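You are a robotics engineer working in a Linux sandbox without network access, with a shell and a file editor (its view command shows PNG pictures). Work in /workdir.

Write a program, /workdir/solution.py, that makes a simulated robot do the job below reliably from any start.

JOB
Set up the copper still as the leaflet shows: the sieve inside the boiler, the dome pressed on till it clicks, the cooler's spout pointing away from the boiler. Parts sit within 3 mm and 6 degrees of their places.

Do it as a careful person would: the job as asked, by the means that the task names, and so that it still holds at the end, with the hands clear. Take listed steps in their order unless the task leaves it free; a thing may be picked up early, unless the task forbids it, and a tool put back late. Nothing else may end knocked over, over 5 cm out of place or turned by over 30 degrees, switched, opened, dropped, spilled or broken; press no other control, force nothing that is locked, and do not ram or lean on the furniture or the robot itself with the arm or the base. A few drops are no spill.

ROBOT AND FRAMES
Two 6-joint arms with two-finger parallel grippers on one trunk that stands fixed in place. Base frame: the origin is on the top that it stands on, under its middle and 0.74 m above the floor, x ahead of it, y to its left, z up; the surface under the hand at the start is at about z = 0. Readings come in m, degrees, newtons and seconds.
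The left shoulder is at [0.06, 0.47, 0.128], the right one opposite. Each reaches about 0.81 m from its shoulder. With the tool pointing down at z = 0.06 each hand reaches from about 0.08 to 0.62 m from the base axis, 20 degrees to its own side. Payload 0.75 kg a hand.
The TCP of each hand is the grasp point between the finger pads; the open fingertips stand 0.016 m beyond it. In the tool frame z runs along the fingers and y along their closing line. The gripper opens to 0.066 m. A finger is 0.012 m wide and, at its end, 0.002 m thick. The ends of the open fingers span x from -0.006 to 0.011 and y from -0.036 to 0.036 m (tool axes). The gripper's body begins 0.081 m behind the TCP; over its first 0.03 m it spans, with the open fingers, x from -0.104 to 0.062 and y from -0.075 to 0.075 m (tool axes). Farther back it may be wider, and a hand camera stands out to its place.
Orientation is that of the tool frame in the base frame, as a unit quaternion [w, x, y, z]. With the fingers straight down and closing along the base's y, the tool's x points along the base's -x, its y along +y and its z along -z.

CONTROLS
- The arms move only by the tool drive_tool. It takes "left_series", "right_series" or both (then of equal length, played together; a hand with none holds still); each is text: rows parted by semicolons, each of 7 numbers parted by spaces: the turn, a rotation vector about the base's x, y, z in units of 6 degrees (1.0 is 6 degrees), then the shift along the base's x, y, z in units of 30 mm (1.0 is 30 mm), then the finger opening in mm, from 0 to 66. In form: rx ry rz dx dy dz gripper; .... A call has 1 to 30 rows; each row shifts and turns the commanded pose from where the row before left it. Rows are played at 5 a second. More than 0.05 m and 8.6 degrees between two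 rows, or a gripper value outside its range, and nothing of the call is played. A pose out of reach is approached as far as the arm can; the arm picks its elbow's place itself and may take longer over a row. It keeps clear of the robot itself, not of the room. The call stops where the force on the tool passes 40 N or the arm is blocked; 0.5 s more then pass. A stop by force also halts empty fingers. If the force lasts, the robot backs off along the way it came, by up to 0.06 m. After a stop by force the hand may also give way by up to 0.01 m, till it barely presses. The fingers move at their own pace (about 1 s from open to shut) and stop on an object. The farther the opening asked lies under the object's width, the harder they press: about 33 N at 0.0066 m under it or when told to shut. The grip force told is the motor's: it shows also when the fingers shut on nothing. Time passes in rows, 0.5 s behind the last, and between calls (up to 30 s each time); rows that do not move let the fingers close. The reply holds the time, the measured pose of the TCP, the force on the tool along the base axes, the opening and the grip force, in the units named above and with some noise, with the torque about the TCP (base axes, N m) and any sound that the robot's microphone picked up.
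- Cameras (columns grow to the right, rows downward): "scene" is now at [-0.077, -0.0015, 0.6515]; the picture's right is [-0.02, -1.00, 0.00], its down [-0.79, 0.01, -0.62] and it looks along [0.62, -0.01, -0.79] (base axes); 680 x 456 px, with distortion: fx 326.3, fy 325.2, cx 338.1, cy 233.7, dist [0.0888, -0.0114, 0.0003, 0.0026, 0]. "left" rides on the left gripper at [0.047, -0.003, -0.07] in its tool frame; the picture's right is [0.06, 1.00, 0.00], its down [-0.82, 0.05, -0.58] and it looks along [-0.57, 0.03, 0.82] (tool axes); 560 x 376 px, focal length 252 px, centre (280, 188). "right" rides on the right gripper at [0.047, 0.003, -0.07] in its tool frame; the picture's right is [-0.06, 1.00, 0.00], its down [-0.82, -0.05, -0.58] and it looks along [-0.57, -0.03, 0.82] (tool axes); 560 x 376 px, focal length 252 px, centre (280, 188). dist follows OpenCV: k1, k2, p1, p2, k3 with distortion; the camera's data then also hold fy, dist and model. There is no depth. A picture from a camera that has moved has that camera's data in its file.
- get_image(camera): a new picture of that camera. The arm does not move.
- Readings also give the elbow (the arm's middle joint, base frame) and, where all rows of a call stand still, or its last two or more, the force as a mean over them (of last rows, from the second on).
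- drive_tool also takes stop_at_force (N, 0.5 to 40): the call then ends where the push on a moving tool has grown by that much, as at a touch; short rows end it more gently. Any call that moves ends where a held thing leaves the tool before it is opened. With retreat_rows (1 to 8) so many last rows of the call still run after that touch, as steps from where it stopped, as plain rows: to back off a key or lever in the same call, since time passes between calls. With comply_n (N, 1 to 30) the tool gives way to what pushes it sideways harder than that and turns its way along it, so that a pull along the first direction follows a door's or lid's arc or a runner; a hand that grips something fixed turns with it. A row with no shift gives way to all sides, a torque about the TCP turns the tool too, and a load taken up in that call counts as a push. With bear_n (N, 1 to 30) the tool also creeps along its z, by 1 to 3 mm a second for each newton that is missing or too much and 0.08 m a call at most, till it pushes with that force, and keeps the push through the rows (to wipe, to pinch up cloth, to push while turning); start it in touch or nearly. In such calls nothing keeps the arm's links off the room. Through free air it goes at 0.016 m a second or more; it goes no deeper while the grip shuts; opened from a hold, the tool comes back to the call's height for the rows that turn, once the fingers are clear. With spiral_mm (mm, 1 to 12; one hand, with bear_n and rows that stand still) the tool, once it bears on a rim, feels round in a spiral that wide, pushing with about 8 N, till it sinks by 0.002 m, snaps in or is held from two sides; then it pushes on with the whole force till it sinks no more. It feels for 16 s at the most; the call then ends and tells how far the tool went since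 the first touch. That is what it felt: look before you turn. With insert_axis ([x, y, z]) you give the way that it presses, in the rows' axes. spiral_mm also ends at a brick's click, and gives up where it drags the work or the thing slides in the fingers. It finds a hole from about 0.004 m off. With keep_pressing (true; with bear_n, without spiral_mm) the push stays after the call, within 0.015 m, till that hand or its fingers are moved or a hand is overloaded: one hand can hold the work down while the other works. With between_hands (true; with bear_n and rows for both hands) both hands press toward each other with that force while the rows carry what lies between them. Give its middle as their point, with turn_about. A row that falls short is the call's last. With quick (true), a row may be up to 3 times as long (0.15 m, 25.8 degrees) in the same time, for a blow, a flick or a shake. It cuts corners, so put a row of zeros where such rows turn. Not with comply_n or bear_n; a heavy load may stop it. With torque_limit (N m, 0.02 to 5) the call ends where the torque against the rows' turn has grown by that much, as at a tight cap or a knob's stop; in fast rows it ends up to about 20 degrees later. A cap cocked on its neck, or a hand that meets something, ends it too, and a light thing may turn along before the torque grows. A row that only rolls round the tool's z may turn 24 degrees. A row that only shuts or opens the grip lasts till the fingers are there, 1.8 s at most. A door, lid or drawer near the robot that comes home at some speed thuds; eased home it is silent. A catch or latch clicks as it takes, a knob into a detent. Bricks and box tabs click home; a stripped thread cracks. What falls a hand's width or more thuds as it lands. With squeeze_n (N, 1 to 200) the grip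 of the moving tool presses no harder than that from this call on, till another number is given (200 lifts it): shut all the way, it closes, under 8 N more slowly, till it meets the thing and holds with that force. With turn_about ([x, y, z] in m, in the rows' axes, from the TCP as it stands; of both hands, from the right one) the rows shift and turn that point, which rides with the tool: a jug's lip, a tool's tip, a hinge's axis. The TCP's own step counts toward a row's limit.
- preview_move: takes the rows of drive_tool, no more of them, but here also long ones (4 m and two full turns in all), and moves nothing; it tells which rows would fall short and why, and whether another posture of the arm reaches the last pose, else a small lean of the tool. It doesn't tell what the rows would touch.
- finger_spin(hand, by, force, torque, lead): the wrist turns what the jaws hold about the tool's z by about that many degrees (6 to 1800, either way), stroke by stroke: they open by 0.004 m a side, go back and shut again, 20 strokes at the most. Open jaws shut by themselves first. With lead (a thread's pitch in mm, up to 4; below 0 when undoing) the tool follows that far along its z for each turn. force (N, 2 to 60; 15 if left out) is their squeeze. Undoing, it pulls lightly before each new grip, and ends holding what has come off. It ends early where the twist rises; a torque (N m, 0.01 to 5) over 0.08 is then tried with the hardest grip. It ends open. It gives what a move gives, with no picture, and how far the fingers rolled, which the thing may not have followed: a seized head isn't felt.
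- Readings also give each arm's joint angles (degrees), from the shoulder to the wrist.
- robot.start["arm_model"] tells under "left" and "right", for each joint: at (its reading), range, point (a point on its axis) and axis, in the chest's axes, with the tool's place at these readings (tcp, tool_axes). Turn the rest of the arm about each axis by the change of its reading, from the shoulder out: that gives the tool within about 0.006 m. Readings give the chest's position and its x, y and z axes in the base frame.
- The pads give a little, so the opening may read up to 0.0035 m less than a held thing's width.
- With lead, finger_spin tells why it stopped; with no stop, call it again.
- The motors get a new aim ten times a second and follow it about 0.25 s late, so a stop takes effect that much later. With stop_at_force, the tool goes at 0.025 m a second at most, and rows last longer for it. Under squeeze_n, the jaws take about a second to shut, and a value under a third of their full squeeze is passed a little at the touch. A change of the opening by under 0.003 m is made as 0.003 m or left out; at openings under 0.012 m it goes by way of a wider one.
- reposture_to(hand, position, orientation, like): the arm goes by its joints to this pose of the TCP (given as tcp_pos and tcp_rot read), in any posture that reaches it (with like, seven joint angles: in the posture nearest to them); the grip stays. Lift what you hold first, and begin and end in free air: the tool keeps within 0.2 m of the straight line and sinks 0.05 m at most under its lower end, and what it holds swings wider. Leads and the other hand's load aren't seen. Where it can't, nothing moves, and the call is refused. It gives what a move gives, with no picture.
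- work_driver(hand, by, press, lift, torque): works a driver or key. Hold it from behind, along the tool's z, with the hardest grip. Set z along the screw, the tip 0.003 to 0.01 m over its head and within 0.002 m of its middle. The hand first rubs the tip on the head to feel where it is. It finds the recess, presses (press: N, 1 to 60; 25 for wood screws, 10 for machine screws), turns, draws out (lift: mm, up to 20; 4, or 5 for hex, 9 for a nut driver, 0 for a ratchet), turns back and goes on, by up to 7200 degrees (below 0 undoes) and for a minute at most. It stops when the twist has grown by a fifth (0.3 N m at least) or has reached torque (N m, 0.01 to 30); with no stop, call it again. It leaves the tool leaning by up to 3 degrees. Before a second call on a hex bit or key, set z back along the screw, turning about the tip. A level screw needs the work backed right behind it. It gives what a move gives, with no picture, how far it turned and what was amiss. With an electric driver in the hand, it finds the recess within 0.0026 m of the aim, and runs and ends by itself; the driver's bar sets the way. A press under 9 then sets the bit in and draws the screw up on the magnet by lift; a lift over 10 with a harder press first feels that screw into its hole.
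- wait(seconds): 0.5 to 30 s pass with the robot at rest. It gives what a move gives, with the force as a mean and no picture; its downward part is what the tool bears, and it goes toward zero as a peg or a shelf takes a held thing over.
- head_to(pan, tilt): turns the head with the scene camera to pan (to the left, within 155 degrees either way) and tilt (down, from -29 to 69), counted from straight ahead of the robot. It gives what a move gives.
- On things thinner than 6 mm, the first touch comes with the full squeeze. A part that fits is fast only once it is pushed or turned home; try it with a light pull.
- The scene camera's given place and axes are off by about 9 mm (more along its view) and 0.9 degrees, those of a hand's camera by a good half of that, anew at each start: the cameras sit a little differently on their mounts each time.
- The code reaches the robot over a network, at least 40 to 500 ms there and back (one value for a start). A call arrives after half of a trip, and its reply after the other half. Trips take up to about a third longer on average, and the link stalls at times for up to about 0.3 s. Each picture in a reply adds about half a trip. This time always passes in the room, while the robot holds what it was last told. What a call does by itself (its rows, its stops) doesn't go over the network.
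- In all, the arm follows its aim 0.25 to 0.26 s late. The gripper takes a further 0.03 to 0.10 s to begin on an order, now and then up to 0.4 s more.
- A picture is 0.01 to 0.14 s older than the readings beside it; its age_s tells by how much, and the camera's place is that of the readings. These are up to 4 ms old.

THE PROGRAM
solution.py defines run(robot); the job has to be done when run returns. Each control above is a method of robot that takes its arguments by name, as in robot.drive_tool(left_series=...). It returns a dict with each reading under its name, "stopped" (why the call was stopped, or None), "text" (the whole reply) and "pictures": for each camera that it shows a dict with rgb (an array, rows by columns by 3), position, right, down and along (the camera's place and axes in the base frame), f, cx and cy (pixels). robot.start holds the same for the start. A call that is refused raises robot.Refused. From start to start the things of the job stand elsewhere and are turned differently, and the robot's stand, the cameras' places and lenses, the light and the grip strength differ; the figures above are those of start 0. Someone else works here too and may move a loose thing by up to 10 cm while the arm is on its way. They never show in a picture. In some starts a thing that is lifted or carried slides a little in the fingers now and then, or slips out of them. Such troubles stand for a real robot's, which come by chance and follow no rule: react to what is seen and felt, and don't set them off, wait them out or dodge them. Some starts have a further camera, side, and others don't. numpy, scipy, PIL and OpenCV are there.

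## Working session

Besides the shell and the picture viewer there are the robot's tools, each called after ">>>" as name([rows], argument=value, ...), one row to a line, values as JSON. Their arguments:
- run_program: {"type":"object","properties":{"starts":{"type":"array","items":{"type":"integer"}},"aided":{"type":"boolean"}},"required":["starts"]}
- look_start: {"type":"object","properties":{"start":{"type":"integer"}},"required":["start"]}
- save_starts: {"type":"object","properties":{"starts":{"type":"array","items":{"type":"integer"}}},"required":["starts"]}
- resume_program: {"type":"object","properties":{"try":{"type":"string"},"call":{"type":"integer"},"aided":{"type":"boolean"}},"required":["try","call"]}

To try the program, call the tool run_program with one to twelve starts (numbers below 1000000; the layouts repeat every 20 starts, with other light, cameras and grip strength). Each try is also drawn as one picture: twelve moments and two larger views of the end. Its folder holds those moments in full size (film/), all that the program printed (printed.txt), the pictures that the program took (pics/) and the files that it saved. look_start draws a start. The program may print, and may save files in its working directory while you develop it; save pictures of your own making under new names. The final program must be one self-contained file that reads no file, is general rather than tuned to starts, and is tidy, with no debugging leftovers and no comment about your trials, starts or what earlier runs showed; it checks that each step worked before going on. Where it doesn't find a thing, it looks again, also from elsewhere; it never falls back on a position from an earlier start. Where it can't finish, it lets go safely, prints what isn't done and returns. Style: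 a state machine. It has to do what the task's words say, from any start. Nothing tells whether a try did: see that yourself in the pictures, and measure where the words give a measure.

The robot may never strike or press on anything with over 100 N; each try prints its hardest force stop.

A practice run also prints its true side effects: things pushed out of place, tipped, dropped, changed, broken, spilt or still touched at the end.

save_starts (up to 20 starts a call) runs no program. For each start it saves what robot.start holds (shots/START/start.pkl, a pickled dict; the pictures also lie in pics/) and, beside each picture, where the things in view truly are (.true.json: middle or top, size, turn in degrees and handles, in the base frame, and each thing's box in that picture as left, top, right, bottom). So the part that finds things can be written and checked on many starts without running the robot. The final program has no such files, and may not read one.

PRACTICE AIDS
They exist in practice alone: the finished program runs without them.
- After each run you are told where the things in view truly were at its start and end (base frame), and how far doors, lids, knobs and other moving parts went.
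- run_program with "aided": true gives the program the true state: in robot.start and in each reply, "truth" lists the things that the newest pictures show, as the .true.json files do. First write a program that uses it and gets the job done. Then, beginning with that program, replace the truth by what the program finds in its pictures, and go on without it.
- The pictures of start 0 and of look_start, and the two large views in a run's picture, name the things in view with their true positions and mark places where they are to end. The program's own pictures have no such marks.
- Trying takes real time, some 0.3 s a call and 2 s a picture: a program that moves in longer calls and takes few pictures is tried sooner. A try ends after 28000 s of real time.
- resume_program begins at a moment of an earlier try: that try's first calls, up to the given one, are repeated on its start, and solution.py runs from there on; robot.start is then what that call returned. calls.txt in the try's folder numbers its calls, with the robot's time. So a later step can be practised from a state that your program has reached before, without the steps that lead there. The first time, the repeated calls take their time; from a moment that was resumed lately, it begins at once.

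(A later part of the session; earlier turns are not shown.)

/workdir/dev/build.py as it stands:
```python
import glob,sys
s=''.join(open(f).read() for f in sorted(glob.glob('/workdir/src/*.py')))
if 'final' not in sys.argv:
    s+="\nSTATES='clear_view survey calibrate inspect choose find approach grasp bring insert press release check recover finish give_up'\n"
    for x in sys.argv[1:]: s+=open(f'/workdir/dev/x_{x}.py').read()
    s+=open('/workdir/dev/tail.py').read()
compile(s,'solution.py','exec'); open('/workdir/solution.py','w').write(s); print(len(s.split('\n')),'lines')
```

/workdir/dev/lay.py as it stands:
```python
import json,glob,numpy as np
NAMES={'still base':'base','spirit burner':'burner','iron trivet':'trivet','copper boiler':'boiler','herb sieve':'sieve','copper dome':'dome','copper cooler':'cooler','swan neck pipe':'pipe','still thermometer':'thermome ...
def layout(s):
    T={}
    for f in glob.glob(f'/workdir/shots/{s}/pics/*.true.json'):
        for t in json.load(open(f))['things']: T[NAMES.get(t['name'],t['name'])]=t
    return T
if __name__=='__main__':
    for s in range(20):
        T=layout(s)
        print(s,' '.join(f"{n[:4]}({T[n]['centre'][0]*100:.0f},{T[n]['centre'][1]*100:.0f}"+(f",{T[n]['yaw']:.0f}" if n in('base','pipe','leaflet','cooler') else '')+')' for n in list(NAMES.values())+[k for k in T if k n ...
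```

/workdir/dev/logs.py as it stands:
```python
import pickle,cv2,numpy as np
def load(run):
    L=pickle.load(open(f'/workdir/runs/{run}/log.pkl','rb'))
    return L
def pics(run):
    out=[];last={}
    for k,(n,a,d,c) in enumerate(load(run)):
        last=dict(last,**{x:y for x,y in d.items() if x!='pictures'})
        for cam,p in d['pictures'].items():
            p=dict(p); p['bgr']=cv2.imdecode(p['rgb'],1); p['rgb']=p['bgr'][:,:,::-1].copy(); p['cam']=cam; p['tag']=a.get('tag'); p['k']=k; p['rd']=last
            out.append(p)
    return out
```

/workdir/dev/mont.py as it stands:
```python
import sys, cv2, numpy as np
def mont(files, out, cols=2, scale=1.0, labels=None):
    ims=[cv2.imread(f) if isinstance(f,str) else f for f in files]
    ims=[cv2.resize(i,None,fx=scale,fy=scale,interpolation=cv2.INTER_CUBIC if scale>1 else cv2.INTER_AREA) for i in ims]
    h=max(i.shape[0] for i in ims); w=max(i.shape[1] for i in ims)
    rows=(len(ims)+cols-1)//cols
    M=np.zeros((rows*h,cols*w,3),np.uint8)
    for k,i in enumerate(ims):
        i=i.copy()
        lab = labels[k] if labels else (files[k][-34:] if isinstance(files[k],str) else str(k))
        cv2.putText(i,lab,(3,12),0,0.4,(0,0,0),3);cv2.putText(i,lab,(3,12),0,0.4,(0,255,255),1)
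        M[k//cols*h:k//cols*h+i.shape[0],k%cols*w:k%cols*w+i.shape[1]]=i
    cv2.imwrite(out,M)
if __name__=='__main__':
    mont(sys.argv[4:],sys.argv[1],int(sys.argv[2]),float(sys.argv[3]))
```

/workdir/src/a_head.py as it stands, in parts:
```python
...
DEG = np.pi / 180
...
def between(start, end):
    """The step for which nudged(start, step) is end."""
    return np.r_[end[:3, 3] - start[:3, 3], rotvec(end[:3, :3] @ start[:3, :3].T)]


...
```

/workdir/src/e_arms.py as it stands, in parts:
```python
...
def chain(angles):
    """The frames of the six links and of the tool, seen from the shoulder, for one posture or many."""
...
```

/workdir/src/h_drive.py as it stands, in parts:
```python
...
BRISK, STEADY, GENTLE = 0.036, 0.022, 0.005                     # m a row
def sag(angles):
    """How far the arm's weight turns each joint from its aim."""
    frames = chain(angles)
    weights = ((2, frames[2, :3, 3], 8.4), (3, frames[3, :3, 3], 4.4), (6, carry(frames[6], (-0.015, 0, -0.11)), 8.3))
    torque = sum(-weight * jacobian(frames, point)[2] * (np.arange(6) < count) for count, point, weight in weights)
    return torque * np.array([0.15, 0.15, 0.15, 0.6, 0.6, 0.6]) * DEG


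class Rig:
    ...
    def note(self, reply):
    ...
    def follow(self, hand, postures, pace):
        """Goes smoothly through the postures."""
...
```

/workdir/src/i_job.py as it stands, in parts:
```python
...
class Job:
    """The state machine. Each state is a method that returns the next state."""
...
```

```bash
cd /workdir && grep -n '==' runs/007_start0/printed.txt | tr '\n' ';'; awk '/== choose/{f=1} f' runs/007_start0/printed.txt | cut -c1-210 | sed 's/  */ /g' | head -64; tail -12 runs/007_start0/printed.txt | cut -c1-200
```

```text
1:== clear_view None #2 cpu0 ;10:== survey None #10 cpu1 ;12:== calibrate None #17 cpu1 ;115:== choose None #51 cpu5 ;116:== approach burner #51 cpu6 left tilt0 cost1.4;129:== grasp burner #63 cpu6 ;136:== bring burner #67 cpu6 ;139:== insert burner #69 cpu6 ;171:== release burner #90 cpu7 ;180:== choose burner #95 cpu7 ;181:== approach trivet #95 cpu7 left tilt0 cost0.6;192:== grasp trivet #105 cpu8 ;199:== bring trivet #109 cpu8 ;204:== insert trivet #113 cpu8 ;237:== release trivet #135 cpu9 ;246:== choose trivet #140 cpu9 ;247:== approach boiler #140 cpu9 left tilt25 cost0.6;260:== grasp boiler #152 cpu10 ;267:== bring boiler #156 cpu10 ;270:== insert boiler #158 cpu10 ;302:== release boiler #175 cpu11 ;311:== choose boiler #180 cpu11 ;312:== approach sieve #180 cpu12 left tilt0 cost1.3;326:== grasp sieve #193 cpu12 ;333:== bring sieve #197 cpu12 ;== choose None #51 cpu5 
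== approach burner #51 cpu6 left tilt0 cost1.4
 #52 t135 l n15 go[ 98.9 -242.17 -222.33] miss[ 1.21 -1.63 -8.66] F[-2.7, 2.8, -0.4] gap66.0/0.0 left joints allow a turn about the tool's z of: [170.0, -170.0]
 fit#53 l burner q0.84x168 d[-0.44 0.37 -0.08 -0.06 -0.16 -0. ] m1.2
 #54 t138 l n11 go[ -2.08 1.99 -51.31] miss[ 0.77 -0.29 2.61] F[0.7, -0.6, 1.7] gap66.0/0.1 left joints allow a turn about the tool's z of: [170.0, -170.0]
 fit#55 l burner q0.79x203 d[-0.08 -0.25 -0.3 -0.07 -0.11 -0. ] m1.1
 #56 t140 l n7 go[ -0.98 -0. -20.85] miss[-1.42 1.5 -2.35] F[-1.2, 1.6, 0.6] gap66.0/0.0 left joints allow a turn about the tool's z of: [170.0, -170.0]
 fit#57 l burner q0.81x219 d[ 0.14 -0.19 -0.35 -0.02 -0.11 -0.01] m1.4
 #58 t142 l n3 go[ 1.59 -1.67 0.01] miss[-0.59 -1.13 -0.2 ] F[0.1, 1.1, 0.8] gap66.0/0.0 left joints allow a turn about the tool's z of: [170.0, -170.0]
 #59 t144 l n3 go[0.54 1.24 0.03] miss[0.16 0.06 0.06] F[0.3, 0.0, 2.0] gap66.0/0.1 left joints allow a turn about the tool's z of: [170.0, -170.0]
 #60 t145 l n5 go[-0.02 -0.05 -9.8 ] miss[ 1.02 -1.14 1.92] F[1.0, -1.0, 1.5] gap66.0/0.1 left joints allow a turn about the tool's z of: [170.0, -170.0]
 fit#61 l burner q0.77x229 d[-0.02 0.07 0.05 -0.03 -0.05 0. ] m0.4
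 #62 t147 l n3 go[-1.24 1.02 -0.02] miss[-1.47 0.07 -1.29] F[-1.0, 0.2, 1.1] gap66.0/0.1 left joints allow a turn about the tool's z of: [170.0, -170.0]
 #63 t148 l n3 go[ 1.45 -0.08 0.04] miss[-0.35 -0.02 -1.33] F[-1.3, 1.5, 1.4] gap66.0/0.1 left joints allow a turn about the tool's z of: [170.0, -170.0]
== grasp burner #63 cpu6 
 #64 t150 l n2 go[0. 0. 0.] miss[0.6 0.1 0.09] F[-0.5, 0.9, 1.3] gap43.9/32.9 left joints allow a turn about the tool's z of: [170.0, -170.0]
 fit#65 l burner q0.80x230 d[ 0. 0.21 0.06 -0.05 -0.15 0. ] m0.3
 #66 t154 l n12 go[ 0.18 0.11 34.95] miss[ 1.72 -2.11 1.26] F[0.5, 0.8, -2.7] gap43.9/32.4 left joints allow a turn about the tool's z of: [170.0, -170.0]
 fit#67 l burner q0.81x229 d[-0.03 -0.03 0.02 -0.04 0.03 -0. ] m0.2
 est burner [387.26 227.11 36.53] lean0.8 in base [-109.68 214.02 37.56 -0.89 -0.4 170.31] truth ([0.399, 0.231, 0.054], [0.036, 0.072], 0, 116.0)
 in hand [ 0.31 -0.11 -0.74 0.15 -0.08 0.31]
== bring burner #67 cpu6 
 #68 t158 l n17 go[-152.44 -160.73 20. ] miss[-0.77 0.13 -0.29] F[-1.4, 5.2, -1.8] gap43.9/33.3 left joints allow a turn about the tool's z of: [150.0, -190.0]
 #69 t164 r n26 go[ 3.16 436.08 -225.84] miss[ 1.44 -2.06 -3.89] F[-3.8, -4.3, 0.4] gap66.0/0.1 right joints allow a turn about the tool's z of: [280.0, -60.0]
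== insert burner #69 cpu6 
 fit#70 r base q0.97x356 d[-0.26 0.08 0.19 0.07 -0.04 0.04] m1.1
 fit#70 r burner q0.05x87 d[ 0.02 -0.12 -0.8 0.51 0.03 -0. ] m1.2
 fit#71 l base q0.03x592 d[-0.42 -0.42 0.18 -0.01 0.05 0.01] m1.5
 fit#71 l burner q0.74x228 d[-0.03 -0.01 -0.04 0.05 -0.05 -0. ] m0.2
 #72 t167 l n9 go[ 0.62 1.02 -15.05] miss[1.08 0.08 0.45] F[0.5, -0.4, 1.0] gap43.9/32.9 off[ -1.1 0.01 -25.42] tw-0.0 lean0.2 left joints allow a turn about the tool's z of: [150.0, -190.0]
 fit#73 r base q0.85x330 d[-0.17 0.08 0.16 0.08 0.03 -0. ] m1.8
 fit#73 r burner q0.05x86 d[-0.03 -0.37 -0.97 1.47 -0.07 0. ] m1.7
 fit#74 l base q0.03x571 d[-1.09 -0.87 0.03 0.01 0.05 0.14] m3.5
 fit#74 l burner q0.76x227 d[ 0.01 -0.05 -0.03 -0.14 0.03 -0. ] m0.1
 #75 t170 l n7 go[ -1.17 -0.08 -12.4 ] miss[0.78 0.96 0.5 ] F[-0.2, -0.5, 0.5] gap43.9/32.9 off[ -0.81 -0.77 -13.47] tw-0.0 lean0.4 left joints allow a turn about the tool's z of: [150.0, -190.0]
 fit#76 r base q0.77x298 d[-0.27 -0.19 -0.01 0.05 -0.04 0.12] m2.8
 fit#76 r burner q0.05x91 d[-0.21 -0.43 -0.11 2.05 -0.4 0.01] m1.4
 fit#77 l base q0.02x513 d[ 0.74 -1.67 0.05 -0.04 -0.01 0.12] m4.3
 fit#77 l burner q0.76x229 d[ 0.02 0.06 0.12 -0.06 -0.07 0. ] m0.3
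 #78 t172 l n3 go[-0.74 -0.72 -0.02] miss[-2.16 0.34 -2.47] F[0.1, -0.9, -0.3] gap43.9/33.2 off[ 2.34 -0.49 -11.17] tw-0.0 lean0.6 left joints allow a turn about the tool's z of: [150.0, -190.0]
 #79 t174 l n3 go[ 2.06 -0.49 0.06] miss[-0.76 -0.42 0.04] F[1.3, -0.4, 0.8] gap43.9/33.4 off[ 0.79 0.45 -11.2 ] tw0.0 lean0.5 left joints allow a turn about the tool's z of: [150.0, -190.0]
 #80 t175 l n3 go[0.7 0.39 0.03] miss[-0.8 -0.19 -0.33] F[0.6, -0.8, -0.1] gap43.9/32.4 off[ 0.88 0.26 -10.9 ] tw0.0 lean0.5 left joints allow a turn about the tool's z of: [150.0, -190.0]
 #81 t176 l n3 go[-0.02 0. -3. ] miss[-0.38 2.5 -1.09] F[1.0, -1.4, 5.7] gap43.9/32.7 off[ 1.24 -2.36 -6.8 ] tw0.0 lean0.2 left joints allow a turn about the tool's z of: [150.0, -190.0]
 #82 t178 l n3 go[ 1.05 -2.12 0.04] miss[-1.05 2.11 -0.05] F[-1.3, 2.2, 3.1] gap43.9/33.1 off[ 1.22 -2.33 -6.79] tw0.0 lean0.3 left joints allow a turn about the tool's z of: [150.0, -190.0]
 #83 t179 l n3 go[ 1.04 -2.09 0.04] miss[-0.35 0.8 0.06] F[-1.7, 4.6, 3.3] gap43.9/33.4 off[ 0.45 -0.9 -6.86] tw0.0 lean0.6 left joints allow a turn about the tool's z of: [150.0, -190.0]
 #84 t180 l n3 go[ 0.38 -0.81 0.02] miss[-0.47 -0.1 0.08] F[-1.6, 3.3, 4.5] gap43.9/32.7 off[ 0.4 0.06 -6.92] tw0.0 lean0.9 left joints allow a turn about the tool's z of: [150.0, -190.0]
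 #85 t182 l n3 go[-0.02 0. -3. ] miss[ 0.81 -1. 2.9 ] F[0.4, 0.6, 11.3] gap43.9/33.4 off[-0.45 1.23 -6.79] tw-0.0 lean1.4 left joints allow a turn about the tool's z of: [150.0, -190.0]
 #86 t183 l n3 go[-0.38 1.1 -0.03] miss[-0.02 -0.2 0.13] F[1.6, -2.5, 7.0] gap43.9/32.7 off[ 0.01 0.23 -6.92] tw-0.0 lean1.1 left joints allow a turn about the tool's z of: [150.0, -190.0]
 #87 t184 l n3 go[-0.02 0. -3. ] miss[0.01 0.12 2.89] F[0.1, -0.4, 12.3] gap43.9/32.9 off[ 0.03 0.11 -6.81] tw-0.0 lean1.1 left joints allow a turn about the tool's z of: [150.0, -190.0]
 fit#88 r base q0.76x288 d[ 0.19 0.04 -0.07 0.01 -0.05 0.09] m1.8
 fit#88 r burner q0.05x70 d[-0.1 -0.53 -0.64 2.31 -0.21 0.02] m1.7
 fit#89 l base q0.10x544 d[ 0.13 -1.59 -0.28 0.15 0.01 -0.07] m4.0
 fit#89 l burner q0.73x229 d[-0.06 0.02 -0.1 0.53 0.18 0. ] m0.4
 #90 t186 l n3 go[0. 0. 0.] miss[-1.18 1.09 -0.1 ] F[0.9, -2.3, -1.1] gap43.9/33.3 off[ 1.39 -1.12 -6.65] tw-0.0 lean0.1 left joints allow a turn about the tool's z of: [150.0, -190.0]
 est burner [235.09 71.21 24.05] lean0.1 in base [-71.7 -0.49 24.65 0.03 -0.1 120.11] truth ([0.248, 0.074, 0.042], [0.024, 0.059], 0, 66.0)
 in hand [ 0.33 -0.15 -0.7 0.21 0.31 0.3 ]
== release burner #90 cpu7 
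 #91 t188 l n2 go[0. 0. 0.] miss[-0.29 0.19 0.11] F[0.1, -0.8, -1.6] gap65.8/0.0 left joints allow a turn about the tool's z of: [150.0, -190.0]
 #92 t190 l n11 go[ 0.09 0.16 29.97] miss[-0.21 1.95 0.53] F[-1.1, 0.3, -2.3] gap65.8/0.0 left joints allow a turn about the tool's z of: [150.0, -190.0]
 #93 t193 l n11 go[ 0.43 -1.97 59.43] miss[-0.72 0.37 1.17] F[1.1, 0.7, -1.9] gap65.8/0.1 left joints allow a turn about the tool's z of: [150.0, -190.0]
 fit#94 r base q0.73x296 d[ 0.2 0.24 -0.08 0.11 -0.08 0.07] m2.9
 fit#94 r burner q0.06x79 d[ 2.17 1.43 -2.67 -0.35 0.51 -0.01] m1.8
 fit#95 l base q0.03x591 d[ 0.21 -0.46 0.27 -0. 0.02 -0.01] m1.4
 fit#95 l burner q0.91x164 d[-0.79 0.27 -1.01 -1.08 8.14 0.03] m4.1
    ~~~~~~~~~~^^^^^^^^^^^^^^^^^^^^^^^^^^^^^^^^
  File "solution.py", line 1600, in <lambda>
    setattr(cls, name, functools.wraps(old)(lambda *a, **k: f(old, *a, **k)))
                                                            ~^^^^^^^^^^^^^^
  File "solution.py", line 1616, in _
    try: return old(self, hand, readings, leads, **o)
                ~~~^^^^^^^^^^^^^^^^^^^^^^^^^^^^^^^^^^
  File "solution.py", line 1278, in drive
    raise Setback(f"the {hand} arm was stopped: {self.reply['stopped']}")
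<run_path>.Setback: the left arm was stopped: stopped in row 9 (left hand): the held thing left the tool; the commanded pose is now the measured one

                                                                                                                                                                                                        
```

View /workdir/runs/007_start0/film.png

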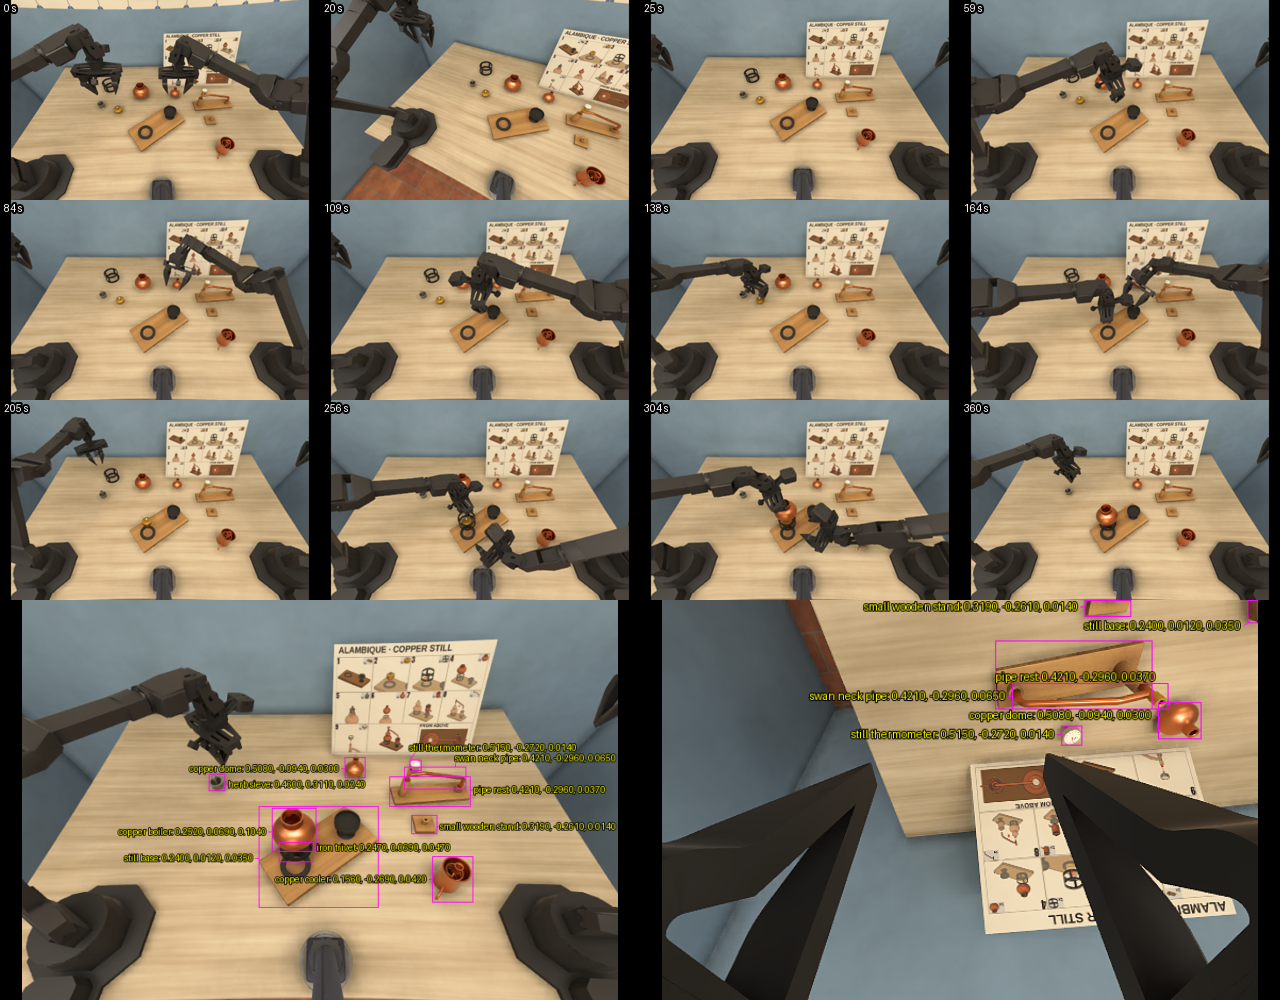

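```bash
cd /workdir && wc -l src/* && cat > dev/pp.sh <<'E'
#!/bin/bash
# pp.sh run from-regex lines
awk "/$2/{f=1} f" /workdir/runs/$1/printed.txt | sed -E 's/(left|right) joints allow.*\]//; s/  */ /g; s/\[ /[/g' | cut -c1-${4:-190} | head -${3:-40}
E
chmod +x dev/pp.sh; dev/pp.sh 007_start0 '== calib' 45 90; dev/pp.sh 007_start0 '== grasp trivet' 16;  dev/pp.sh 007_start0 '== grasp boiler' 8; dev/pp.sh 007_start0 '== approach sieve' 26
```

```text
  110 src/a_head.py
  242 src/b_solids.py
  114 src/c_things.py
  287 src/d_vision.py
   79 src/e_arms.py
  158 src/f_belief.py
  227 src/g_plan.py
  131 src/h_drive.py
  212 src/i_job.py
 1560 total
== calibrate None #17 cpu1 
 #18 t29 l n17 go[-72. -349.48 -109.23] miss[1.61 -0.91 -1.16] F[0.4, -1.0, 2.1] gap66.0/0
 fit#19 l thermometer q0.47x52 d[-0.03 -0.13 0.1 -0. -0.01 -0. ] m0.4
 #20 t34 l n19 go[-11.13 -149.33 -127.63] miss[-0.77 3.73 1.62] F[-0.9, 7.4, -0.1] gap66.0
 fit#21 l base q0.04x944 d[-0.48 2.44 -5.4 0.41 0.69 -0.17] m2.9
 fit#21 l dome q0.22x41 d[0.07 0.05 -0.02 0. 0. 0. ] m0.1
 #22 t41 l n27 go[91.04 69.46 -8.51] miss[0.06 -0.06 -2.49] F[3.1, -4.8, -1.1] gap66.0/0.1
 #23 t44 l n14 go[49.05 15.84 2.19] miss[0.84 -1.83 3.31] F[5.5, -4.2, -0.1] gap66.0/0.1 
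 fit#24 l base q0.08x914 d[-0.18 0.99 -1.08 -0.05 -0.05 -0.05] m1.3
 fit#24 l cooler q0.01x26 d[0.02 -0.01 -0.05 -0. -0.01 -0. ] m0.1
 #25 t49 l n19 go[-15.91 -7.79 59.78] miss[0.81 -0.61 -3.58] F[-0.6, -0.3, -2.1] gap66.0/0
 #26 t54 l n19 go[-18.4 -1.01 67.21] miss[0.61 -0.09 -0.41] F[-1.2, 1.0, -2.6] gap66.0/0.1
 fit#27 l base q0.01x695 d[0.45 -0.45 -0.15 -0.05 -0.08 -0.04] m1.3
 #28 t60 l n22 go[-43.26 -15.77 -8.89] miss[0.35 -0.94 0.89] F[1.6, -4.1, 0.2] gap66.0/0.1
 #29 t65 l n22 go[-40.9 -16.33 12.47] miss[0.4 0.35 -0.77] F[1.1, -6.1, 1.4] gap66.0/0.0 
 fit#30 l base q0.02x659 d[0.14 -0.33 0.02 -0.04 -0.02 -0.01] m0.7
 #31 t70 l n19 go[85.98 160.49 -70.96] miss[-0.89 -0.3 1.46] F[4.1, -1.5, 0.0] gap66.0/0.0
 fit#32 l base q0.07x649 d[0.69 0.09 -0.43 -0.04 -0.18 -0.03] m1.7
 fit#32 l rest q0.22x20 d[0.48 0.27 -0.3 0.04 -0.01 0.07] m0.7
 #33 t75 l n21 go[-24.51 295.8 185.86] miss[-0.58 0.8 0.94] F[0.2, -0.1, -2.2] gap66.0/0.1
 #34 t79 r n18 go[-62.18 384.9 -110.35] miss[1.17 -0.03 -2.26] F[-1.1, -2.5, -1.1] gap66.0
 fit#35 r burner q0.06x68 d[0.2 -0.06 0.15 0.03 -0.01 -0.01] m0.4
 fit#35 r trivet q0.08x195 d[-0.33 0.38 1.37 0.14 -0.11 0.02] m1.4
 fit#35 r boiler q0.05x173 d[0.43 -0.57 0.31 0.07 -0.03 -0.01] m1.2
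 fit#35 r sieve q0.08x98 d[-0.54 0.14 -0.8 -0.1 0.04 0.01] m1.0
 fit#35 r dome q0.02x167 d[-0.07 -0.34 -0.12 0.04 0. -0.02] m0.7
 #36 t84 r n19 go[138.21 30.9 -71.2 ] miss[-1.81 -0.59 2.19] F[-7.5, -5.7, -2.3] gap66.0/0
 fit#37 r burner q0.01x106 d[0.11 -0.02 -0.02 -0. 0.01 -0.01] m0.2
 fit#37 r boiler q0.00x40 d[0. 0. 0. 0. -0. 0.] m0.0
 fit#37 r sieve q0.08x134 d[0.52 -0.11 -1.1 -0.12 0.05 -0.06] m1.4
 #38 t90 r n26 go[-143.86 35.85 18.33] miss[1.55 -1.45 -1.72] F[0.7, 3.1, -0.2] gap66.0/0.
 #39 t94 r n14 go[-59.65 66.31 -66.64] miss[-0.25 3.58 2.43] F[0.1, -2.2, 0.2] gap66.0/0.2
 fit#40 r rest q0.26x69 d[-0.68 -0.47 -1.62 0.11 0.17 -0.09] m2.8
 fit#40 r stand q0.02x51 d[0.01 0. -0.13 0.02 0. 0. ] m0.2
 fit#40 r boiler q0.03x67 d[0.24 -0.56 -0.28 -0.02 0.04 -0.1 ] m1.1
 fit#40 r dome q0.12x96 d[-0.14 -0.23 0.62 -0.03 -0.1 -0.04] m1.2
 fit#40 r pipe q0.02x62 d[-0.2 -0.23 -0.58 0.05 0.01 -0.03] m1.0
 fit#40 r thermometer q0.17x36 d[0.31 0.19 -0.18 0.01 0.02 0.03] m0.4
 #41 t99 r n20 go[12.35 -10.77 56.36] miss[-0.96 -0.02 -3.56] F[-0.8, 9.5, 1.3] gap66.0/0.
 #42 t104 r n20 go[6.68 -21.61 59.26] miss[-1.07 0.4 -0.07] F[-0.1, 6.4, 1.5] gap66.0/0.1 
 fit#43 r stand q0.16x56 d[-1.64 0.06 -0.28 0.04 0.02 -0.15] m3.0
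 fit#43 r burner q0.00x38 d[-0. 0. -0. -0. 0. 0.] m0.0
 fit#43 r cooler q0.46x30 d[-1.92 -0.02 2.54 -0.31 0.15 -0.43] m5.2
 #44 t109 r n21 go[46.2 -18.01 -14.9 ] miss[1.59 -0.28 2.01] F[-3.2, -5.5, -1.7] gap66.0/0
 #45 t114 r n21 go[45.45 -17.3 6.55] miss[0.36 1.4 -0.76] F[-0.2, 0.5, 1.1] gap66.0/0.0 
== grasp trivet #105 cpu8 
 #106 t217 l n2 go[0. 0. 0.] miss[-0.49 0.2 -0.6 ] F[-1.1, -0.3, 4.3] gap3.9/32.9 
 fit#107 l trivet q0.79x614 d[-0.38 0.19 0.12 -0.03 0.05 -0.07] m0.7
 #108 t220 l n12 go[0.04 -0.02 34.98] miss[-1.13 0.22 -4.08] F[2.3, -0.6, -3.5] gap3.9/32.7 
 fit#109 l trivet q0.91x627 d[-0.43 0.26 -0.43 0.44 0.34 -0.21] m2.1
 est trivet [567.36 306.73 30.54] lean1.0 in base [-69.42 406.82 31.74 0.56 1.05 85.76] truth ([0.579, 0.311, 0.056], [0.03, 0.082], 1, 32.0)
 in hand [0.43 0.38 0.7 -0.45 0.28 0.32]
== bring trivet #109 cpu8 
 #110 t225 l n19 go[-177.67 -208.22 119.56] miss[-1.35 -0.87 0.03] F[5.5, -5.0, -0.2] gap3.9/32.9 
 #111 t228 l n12 go[-99.75 -44.35 -94.81] miss[2.65 -1.77 2.21] F[4.1, -5.2, -1.3] gap3.9/33.1 
 #112 t232 r n16 go[-28.83 320.48 -72.23] miss[2.95 0.2 -0.66] F[0.4, 0.7, 1.4] gap66.0/0.0 
 #113 t236 r n13 go[-143.38 152.79 -151.39] miss[-0.54 -0.27 -0.92] F[-0.2, -0.1, 1.6] gap66.0/0.0 
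== insert trivet #113 cpu8 
 fit#114 r base q0.91x567 d[-0.05 -0.1 0.21 -0.03 0.15 -0.18] m1.9
 fit#114 r trivet q0.10x414 d[-0.2 0.25 -1.76 0.09 -0.14 -0.09] m2.7
 fit#115 l base q0.09x314 d[-0.03 -0.04 -0.07 0.02 0.04 0.01] m0.3
== grasp boiler #152 cpu10 
 #153 t290 l n2 go[0. 0. 0.] miss[1.47 -1.38 0.9 ] F[-2.3, 1.0, 0.1] gap46.6/33.1 
 fit#154 l boiler q0.74x476 d[0.07 -0.42 -0.19 -0. -0.11 -0. ] m0.8
 #155 t294 l n12 go[0.24 0.12 34.97] miss[-3.13 2.07 -8.47] F[0.8, 0.3, -5.3] gap46.6/33.3 
 fit#156 l boiler q0.77x475 d[0.65 -0.6 -0.08 -0.45 -0.47 0.01] m1.7
 est boiler [505.07 110.81 26.93] lean0.7 in base [53.41 242.02 27.71 -0.45 0.69 -65.96] truth ([0.518, 0.114, 0.065], [0.026, 0.104], 1, -120.0)
 in hand [-0.28 0.34 0.83 -0.19 -0.63 0.23]
== bring boiler #156 cpu10 
== approach sieve #180 cpu12 left tilt0 cost1.3
 #181 t335 r n23 go[149.97 -456.01 179.75] miss[1.62 2.49 6.24] F[0.1, 1.2, -2.5] gap66.0/0.0 
 #182 t338 l n15 go[196.3 245.67 -93.9 ] miss[-0.47 1.14 -2.11] F[-4.6, 0.9, -0.8] gap36.0/0.1 
 fit#183 l sieve q0.96x208 d[-0.47 -0.44 0.54 -0.02 -0.03 -0. ] m1.2
 #184 t342 l n11 go[-0.14 -1.67 -57.34] miss[-0.58 -1.12 -1.96] F[-0.1, -0.8, 2.1] gap36.0/0.1 
 fit#185 l sieve q0.92x267 d[-0.17 0.18 0.7 -0.02 -0.03 0. ] m1.6
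 #186 t344 l n5 go[0.34 1.24 -15.39] miss[0.77 0.36 0.49] F[0.2, -0.5, 1.7] gap36.0/0.0 
 fit#187 l sieve q0.86x281 d[0.29 -0.17 0.35 0.02 -0.02 -0. ] m1.1
 #188 t345 l n3 go[-0.51 -0.46 -0.02] miss[-1.2 -0.23 -1.38] F[-0.2, -0.7, 0.9] gap36.0/0.1 
 #189 t347 l n3 go[1.26 0.27 0.03] miss[-0.67 -0.47 -0.83] F[-1.2, 0.7, 1.0] gap36.0/0.0 
 #190 t348 l n3 go[0.61 0.47 0.02] miss[0.09 0.62 -0.11] F[-1.0, -0.4, 0.8] gap36.0/0.0 
 #191 t350 l n5 go[-0.02 -0.06 -9.91] miss[-0.28 -0.04 -1.49] F[-0.8, 1.2, 1.3] gap36.0/0.0 
 fit#192 l sieve q0.77x295 d[-0.03 -0.09 0.08 -0.02 -0.11 0. ] m0.8
 #193 t351 l n3 go[0.08 -0.71 -0.01] miss[-0.4 0.22 -0.29] F[-0.1, 0.1, 1.6] gap36.0/0.0 
== grasp sieve #193 cpu12 
 #194 t353 l n2 go[0. 0. 0.] miss[-0.48 -0.31 -0. ] F[-1.3, 0.1, 4.5] gap10.0/33.1 
 fit#195 l sieve q0.68x227 d[1.24 -1.06 0.53 -1.42 -3.25 0.01] m4.3
 #196 t356 l n12 go[0.1 0.11 34.95] miss[-1.5 0.29 -0.56] F[-0.3, 0.6, -2.8] gap10.0/33.3 
 fit#197 l sieve q0.66x214 d[0.52 -0.23 0.48 -1.02 -2.66 0.02] m2.0
 est sieve [423.12 329.75 35.75] lean6.3 in base [-172.29 302.86 37.21 7.47 -0.05 -115.2 ] truth ([0.433, 0.334, 0.058], [0.034, 0.082], 0, -172.0)
 in hand [-2.93 0.14 -2.73 -0.15 -6.4 0.39]
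== bring sieve #197 cpu12 
 #198 t360 l n11 go[-20.97 -97.94 70.74] miss[5.38 9.92 -8.23] F[-0.8, 0.9, -0.7] gap0.0/25.0 stopped in row 9 (left hand): the held thing left the tool; the commanded pose is now the measur
Traceback (most recent call last):
 File "solution.py", line 1640, in run
 job = DEV['job'] = Job(Spy(robot)); job.run()
```

```bash
cd /workdir/dev && cat > an2.py <<'E'
from lib import *
L=pickle.load(open(f'/workdir/runs/{sys.argv[1]}/log.pkl','rb'))
a,b=map(int,sys.argv[2:4])
f=lambda v:' '.join(f'{x/DEG:5.2f}' for x in v)
for r in L:
    if r[0]=='drive' and a<=r[1]<=b:
        _,n,st,h,q0,l0,R,Ld,q,F,M=r
        aim0=q0-sag(q0)+l0; aim=R[-1]-sag(R[-1])+Ld[-1]
        print(n,h[0],'want',f(R[-1]-q0),'|got',f(q-q0),'|lead',f(aim-q+sag(q)))
E
export OMP_NUM_THREADS=1; python an2.py 007_start0 54 66;python an2.py 007_start0 72 90; python an2.py 007_start0 143 155; python an2.py 007_start0 184 196
```

```text
54 l want  0.05  2.42  6.99  0.18 -10.91 -0.20 |got  0.10  2.20  6.78  0.12 -10.70 -0.18 |lead  0.20  0.87  0.68  0.21 -0.31 -0.34
56 l want -0.08  1.87  1.60  0.07 -3.31 -0.06 |got  0.01  2.07  1.80 -0.02 -3.19  0.01 |lead -0.34  0.45  0.31  0.31 -0.23 -0.40
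58 l want -0.00  0.00 -0.00 -0.13 -0.65  0.14 |got -0.01  0.02  0.01 -0.53 -0.74  0.78 |lead -0.33  0.63  0.50  0.26 -0.01 -0.32
59 l want  0.00 -0.00  0.00  0.45  0.09 -0.66 |got -0.06 -0.02  0.02  0.65  0.05 -0.40 |lead -0.27  0.65  0.48  0.06  0.15 -0.58
60 l want  0.01  0.98  0.61  0.01 -1.59 -0.00 |got -0.06  0.85  0.39  0.05 -1.56 -0.12 |lead -0.21  0.78  0.73  0.01 -0.13 -0.47
62 l want -0.00 -0.00  0.00  0.02  0.46 -0.41 |got -0.02  0.06  0.18 -0.22  0.45 -0.28 |lead -0.19  0.72  0.55  0.25  0.11 -0.60
63 l want  0.00  0.00 -0.00  0.28 -0.34 -0.19 |got -0.00  0.16  0.04  0.22 -0.42 -0.01 |lead -0.18  0.56  0.51  0.31 -0.03 -0.78
64 l want  0.00  0.00  0.00  0.00  0.00  0.00 |got  0.01 -0.02  0.02  0.13 -0.14 -0.52 |lead -0.19  0.58  0.49  0.18  0.11 -0.26
66 l want -0.02 -3.29 -2.47 -0.03  5.76  0.04 |got -0.04 -3.21 -2.85 -0.20  5.62  0.13 |lead -0.17 -0.72 -0.13  0.35  0.25 -0.35
72 l want  0.08  0.78  1.85  0.16 -2.93 -0.02 |got  0.22  0.70  1.90  0.13 -3.09  0.04 |lead  0.11  0.74  0.39  0.39  0.06  0.26
75 l want -0.18  1.08  0.84  0.13 -1.61 -0.15 |got  0.02  0.73  1.32 -0.00 -2.11  0.02 |lead -0.45  1.09 -0.05  0.52  0.42 -0.49
78 l want -0.00  0.00 -0.00 -0.31 -0.10  0.13 |got -0.15  0.31  0.00 -0.53  0.12  0.09 |lead -0.30  0.77 -0.05  0.07 -0.32  0.36
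79 l want  0.00  0.00 -0.00  0.54 -0.36 -0.23 |got -0.07 -0.02  0.01  0.43 -0.40 -0.14 |lead -0.24  0.79 -0.07  0.26 -0.28 -0.41
80 l want  0.00 -0.00  0.00  0.26  0.02 -0.11 |got -0.00 -0.02  0.10 -0.00 -0.09 -0.00 |lead -0.23  0.81 -0.16  0.52 -0.17 -0.52
81 l want  0.00  0.25  0.23  0.00 -0.48 -0.00 |got  0.01  0.05  0.79  0.20 -0.63 -0.01 |lead -0.25  1.00 -0.14  0.32 -0.02 -0.51
82 l want  0.00  0.00 -0.00  0.04 -0.68 -0.02 |got -0.00 -0.02  0.04  0.00 -0.06 -0.00 |lead -0.25  1.02 -0.18  0.36 -0.70 -0.53
83 l want  0.00  0.00 -0.00  0.04 -0.67 -0.02 |got  0.03  0.02 -0.05 -0.03 -0.34  0.02 |lead -0.27  1.00 -0.13  0.43 -1.04 -0.57
84 l want  0.00  0.00 -0.00  0.01 -0.26 -0.01 |got -0.12 -0.04  0.05  0.17 -0.28 -0.07 |lead -0.15  1.04 -0.17  0.27 -1.01 -0.50
85 l want  0.00  0.25  0.22  0.00 -0.48 -0.00 |got  0.07 -0.04  0.10 -0.06 -0.50 -0.18 |lead -0.22  1.33  0.56  0.33 -0.99 -0.32
86 l want  0.00 -0.00  0.00  0.03  0.33 -0.01 |got -0.00 -0.02 -0.00  0.00  0.29  0.00 |lead -0.21  1.35  0.56  0.36  0.13 -0.33
87 l want  0.00  0.25  0.22  0.00 -0.48 -0.00 |got  0.01  0.00  0.02 -0.02  0.00  0.01 |lead -0.22  1.60  0.77  0.37 -0.56 -0.35
90 l want  0.00  0.00  0.00  0.00  0.00  0.00 |got -0.04 -0.03  0.06 -0.10  0.34 -0.03 |lead  0.04  0.02 -0.06  0.10 -0.35  0.03
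144 l want  0.02  3.52  5.48  0.15 -9.69  0.73 |got  0.18  3.64  5.46  0.37 -9.82  0.92 |lead  0.09  0.52  0.52 -0.08 -0.00  0.13
146 l want -0.28  2.22 -0.68 -0.31 -1.58 -0.17 |got -0.30  2.30 -0.60 -0.13 -1.82 -0.14 |lead -0.23  0.57 -0.58 -0.32  0.11 -0.36
148 l want -0.06  1.52 -0.65 -0.02 -0.88 -0.00 |got -0.02  1.44 -0.60  0.03 -0.75  0.00 |lead -0.30  0.74 -0.63 -0.37 -0.26 -0.36
150 l want  0.00 -0.00  0.00 -0.31 -0.06  0.05 |got -0.01  0.04 -0.02 -0.46 -0.55  0.33 |lead -0.28  0.70 -0.61 -0.22  0.23  0.04
151 l want -0.00  0.00 -0.00  0.19  0.48 -0.32 |got -0.01 -0.01  0.01  0.29  0.32 -0.01 |lead -0.27  0.71 -0.62  0.06  0.40 -0.63
152 l want -0.00  0.00 -0.00 -0.05  0.15 -0.34 |got -0.01  0.05 -0.07 -0.08  0.69 -0.41 |lead -0.27  0.66 -0.55 -0.12 -0.15 -0.56
153 l want  0.00  0.00  0.00  0.00  0.00  0.00 |got  0.02  0.04 -0.08 -0.17 -0.53  0.01 |lead -0.29  0.62 -0.47  0.05  0.38 -0.56
155 l want -0.02 -1.87 -3.70  0.34  5.56 -0.54 |got -0.02 -1.35 -3.36  0.29  6.22 -0.22 |lead -0.28 -1.16 -0.85  0.20 -0.29 -0.89
184 l want -0.31  3.47  6.72  0.31 -10.52 -0.61 |got -0.48  3.86  6.56  0.27 -10.31 -0.90 |lead -0.09  0.27  0.66  0.19 -0.34 -0.03
186 l want  0.19  1.00  1.80  0.05 -3.25  0.30 |got  0.29  0.98  1.72  0.01 -3.28  0.09 |lead  0.15  0.67  0.61  0.22 -0.12  0.53
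188 l want  0.00  0.00 -0.00 -0.20  0.09  0.41 |got  0.01  0.09  0.15 -0.44  0.10  0.59 |lead  0.14  0.57  0.38  0.09  0.15  0.36
189 l want -0.00 -0.00  0.00  0.23 -0.31 -0.15 |got -0.00  0.04  0.12  0.02 -0.39 -0.01 |lead  0.14  0.54  0.26  0.37 -0.07 -0.46
190 l want -0.00 -0.00  0.00  0.22 -0.11 -0.14 |got  0.02  0.01  0.01  0.37 -0.09 -0.29 |lead  0.12  0.52  0.26  0.21 -0.18 -0.32
191 l want  0.00  0.90  0.80  0.00 -1.70 -0.00 |got -0.02  0.99  0.99  0.02 -1.99 -0.09 |lead  0.14  0.56  0.34  0.20  0.11 -0.23
193 l want  0.00 -0.00  0.00 -0.21 -0.10  0.25 |got  0.00  0.06 -0.02 -0.20  0.05 -0.01 |lead  0.14  0.50  0.37 -0.16 -0.31  0.58
194 l want  0.00  0.00  0.00  0.00  0.00  0.00 |got  0.03 -0.04  0.06 -0.21  0.01  0.01 |lead  0.11  0.54  0.31  0.05 -0.31  0.57
196 l want -0.03 -2.97 -3.07  0.01  6.03 -0.05 |got  0.01 -3.13 -2.72 -0.16  5.93 -0.21 |lead  0.07 -0.49 -0.89  0.22  0.26 -0.16
```

```bash
cd /workdir && cat > dev/x_joint.py <<'E'
def survey(self):
    rig=self.rig; B=self.belief; h='left'
    f=lambda v:' '.join(f'{x/DEG:5.2f}' for x in v)
    rig.follow(h,[np.array([-40,15,80,5,75,10])*DEG],BRISK)
    q0=B.reading[h].copy(); st=dict(a=q0-sag(q0)+rig.lead[h]); a0=st['a'].copy()
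    def go(seq,label=''):
        A=[st['a']]+[a0+np.array(d)*DEG for d in seq]; T=chain(np.array(A))[:,6]; st['a']=A[-1]
        rows=[np.r_[s[3:]/(6*DEG),s[:3]/.03,66] for s in (between(a,b) for a,b in zip(T,T[1:]))]
        rig.note(rig.robot.drive_tool(left_series='; '.join(' '.join(f'{v:.5f}' for v in r) for r in rows)))
        print('J',label,f(st['a']-a0),'|',f(B.reading[h]-q0))
    z=np.zeros(6)
    for k in range(4): go([z],'zero1')
    for k in range(3): go([z]*6,'zero6')
    for k in range(3): rig.note(rig.robot.wait(seconds=1)); print('J wait',f(B.reading[h]-q0))
    w=np.array([0,0,0,1,1,1.])
    for v in list(np.arange(1,13)*.1)+list(1.2-np.arange(1,15)*.1): go([w*v],'ramp')
    for k in range(3): go([w*-.2],'zero1')
    for v in [1,-1,1,-1,1,-1,.5,-.5,.5,-.5,.5]: go([w*v]*2,'step')
    o=np.ones(6)
    for k in range(4):
        go([o*3]*2,'far'); go([o*2,o,z,z],'back')
    return None
Job.survey = survey
E
python dev/build.py joint
```

```text
1660 lines
```

>>> run_program(starts=[0], aided=true)

```text
start 0: the program ran to its end; ended at 76 s after 62 calls; force stops 0; side effects: none; picture: runs/008_start0/film.png
truly, at the start (base frame, m): still base middle [0.29, 0.017, 0.035], turned -54.0 degrees; spirit burner middle [0.398, 0.233, 0.018], turned 116.0 degrees; iron trivet middle [0.582, 0.311, 0.025], turned 33.0 degrees; copper boiler middle [0.522, 0.112, 0.038], turned -120.0 degrees; herb sieve middle [0.435, 0.335, 0.024], turned -170.0 degrees; copper cooler middle [0.156, -0.269, 0.042], turned 142.0 degrees; swan neck pipe middle [0.421, -0.296, 0.065], turned -85.0 degrees; still thermometer middle [0.515, -0.272, 0.014], turned 155.0 degrees; copper dome middle [0.508, -0.094, 0.03], turned 38.0 degrees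; small wooden stand middle [0.319, -0.261, 0.014], turned -90.0 degrees; pipe rest middle [0.421, -0.296, 0.037], turned -85.0 degrees; leaflet middle [0.673, -0.24, 0.133], turned -92.0 degrees
truly, at the end (base frame, m): still base middle [0.29, 0.017, 0.035], turned -54.0 degrees; spirit burner middle [0.398, 0.233, 0.018], turned 116.0 degrees; iron trivet middle [0.582, 0.311, 0.025], turned 33.0 degrees; copper boiler middle [0.522, 0.112, 0.038], turned -120.0 degrees; herb sieve middle [0.435, 0.335, 0.024], turned -170.0 degrees; copper cooler middle [0.156, -0.269, 0.042], turned 142.0 degrees; swan neck pipe middle [0.421, -0.296, 0.065], turned -85.0 degrees; still thermometer middle [0.515, -0.272, 0.014], turned 155.0 degrees; copper dome middle [0.508, -0.094, 0.03], turned 38.0 degrees; small wooden stand middle [0.319, -0.261, 0.014], turned -90.0 degrees; pipe rest middle [0.421, -0.296, 0.037], turned -85.0 degrees
```

```bash
cd /workdir && grep '^J' runs/008_start0/printed.txt | sed 's/ 0.00  0.00  0.00//'
```

```text
J zero1   0.00  0.00  0.00 |  0.01  0.02 -0.02 -0.02 -0.01  0.05
J zero1   0.00  0.00  0.00 |  0.02  0.01 -0.03 -0.06 -0.04  0.01
J zero1   0.00  0.00  0.00 |  0.01  0.02 -0.05 -0.06 -0.05  0.01
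J zero1   0.00  0.00  0.00 |  0.00  0.04 -0.09 -0.06 -0.01  0.05
J zero6   0.00  0.00  0.00 | -0.01  0.04 -0.11 -0.11 -0.02  0.06
J zero6   0.00  0.00  0.00 | -0.01  0.05 -0.14 -0.11 -0.02  0.06
J zero6   0.00  0.00  0.00 | -0.02  0.09 -0.20 -0.11 -0.01  0.05
J wait -0.03  0.06 -0.15 -0.10 -0.09  0.04
J wait -0.04  0.09 -0.19 -0.10 -0.08  0.04
J wait -0.03  0.10 -0.20 -0.10 -0.09  0.05
J ramp   0.10  0.10  0.10 | -0.04  0.10 -0.20 -0.02  0.01  0.11
J ramp   0.20  0.20  0.20 | -0.04  0.13 -0.25  0.01  0.10  0.21
J ramp   0.30  0.30  0.30 | -0.06  0.16 -0.28  0.12  0.26  0.35
J ramp   0.40  0.40  0.40 | -0.06  0.15 -0.26  0.18  0.37  0.47
J ramp   0.50  0.50  0.50 | -0.06  0.15 -0.26  0.18  0.37  0.47
J ramp   0.60  0.60  0.60 | -0.03  0.15 -0.29  0.20  0.53  0.77
J ramp   0.70  0.70  0.70 | -0.03  0.15 -0.29  0.21  0.53  0.82
J ramp   0.80  0.80  0.80 | -0.03  0.17 -0.30  0.25  0.58  1.15
J ramp   0.90  0.90  0.90 | -0.04  0.18 -0.31  0.34  0.69  1.14
J ramp   1.00  1.00  1.00 | -0.03  0.18 -0.32  0.43  0.92  1.15
J ramp   1.10  1.10  1.10 | -0.02  0.17 -0.32  0.45  1.02  1.65
J ramp   1.20  1.20  1.20 | -0.01  0.20 -0.31  1.21  1.10  1.67
J ramp   1.10  1.10  1.10 | -0.01  0.20 -0.31  1.21  1.10  1.67
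J ramp   1.00  1.00  1.00 | -0.01  0.20 -0.31  1.21  1.10  1.67
J ramp   0.90  0.90  0.90 |  0.00  0.16 -0.32  0.77  0.79  1.58
J ramp   0.80  0.80  0.80 |  0.00  0.18 -0.34  0.77  0.78  1.58
J ramp   0.70  0.70  0.70 | -0.00  0.20 -0.37  0.77  0.82  1.48
J ramp   0.60  0.60  0.60 |  0.01  0.22 -0.40  0.78  0.83  1.48
J ramp   0.50  0.50  0.50 | -0.01  0.22 -0.39  0.43  0.53  1.37
J ramp   0.40  0.40  0.40 | -0.00  0.23 -0.40  0.42  0.52  1.33
J ramp   0.30  0.30  0.30 | -0.01  0.24 -0.42  0.43  0.52  1.25
J ramp   0.20  0.20  0.20 | -0.01  0.23 -0.40  0.05  0.04  1.16
J ramp   0.10  0.10  0.10 | -0.01  0.24 -0.41  0.07  0.03  0.96
J ramp   0.00  0.00  0.00 | -0.03  0.25 -0.42  0.10 -0.12  0.64
J ramp  -0.10 -0.10 -0.10 | -0.00  0.27 -0.44  0.04 -0.10  0.65
J ramp  -0.20 -0.20 -0.20 | -0.00  0.28 -0.43  0.04 -0.10  0.65
J zero1  -0.20 -0.20 -0.20 | -0.00  0.28 -0.43  0.04 -0.10  0.65
J zero1  -0.20 -0.20 -0.20 | -0.01  0.29 -0.43  0.04 -0.11  0.65
J zero1  -0.20 -0.20 -0.20 | -0.01  0.29 -0.43  0.04 -0.11  0.65
J step   1.00  1.00  1.00 | -0.02  0.30 -0.36  0.77  0.83  0.96
J step  -1.00 -1.00 -1.00 | -0.02  0.29 -0.37 -0.93 -0.71 -0.22
J step   1.00  1.00  1.00 | -0.00  0.28 -0.38  0.78  0.85  0.97
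J step  -1.00 -1.00 -1.00 | -0.04  0.33 -0.41 -0.91 -0.52 -0.23
J step   1.00  1.00  1.00 | -0.00  0.31 -0.41  0.79  1.10  1.18
J step  -1.00 -1.00 -1.00 | -0.00  0.31 -0.36 -1.03 -0.96 -0.16
J step   0.50  0.50  0.50 | -0.03  0.26 -0.31  0.36 -0.07  0.46
J step  -0.50 -0.50 -0.50 |  0.01  0.33 -0.32 -0.41 -0.73  0.20
J step   0.50  0.50  0.50 | -0.01  0.33 -0.33  0.16  0.51  0.65
J step  -0.50 -0.50 -0.50 |  0.01  0.34 -0.34 -0.41 -0.38  0.26
J step   0.50  0.50  0.50 | -0.02  0.30 -0.32  0.39  0.35  0.29
```

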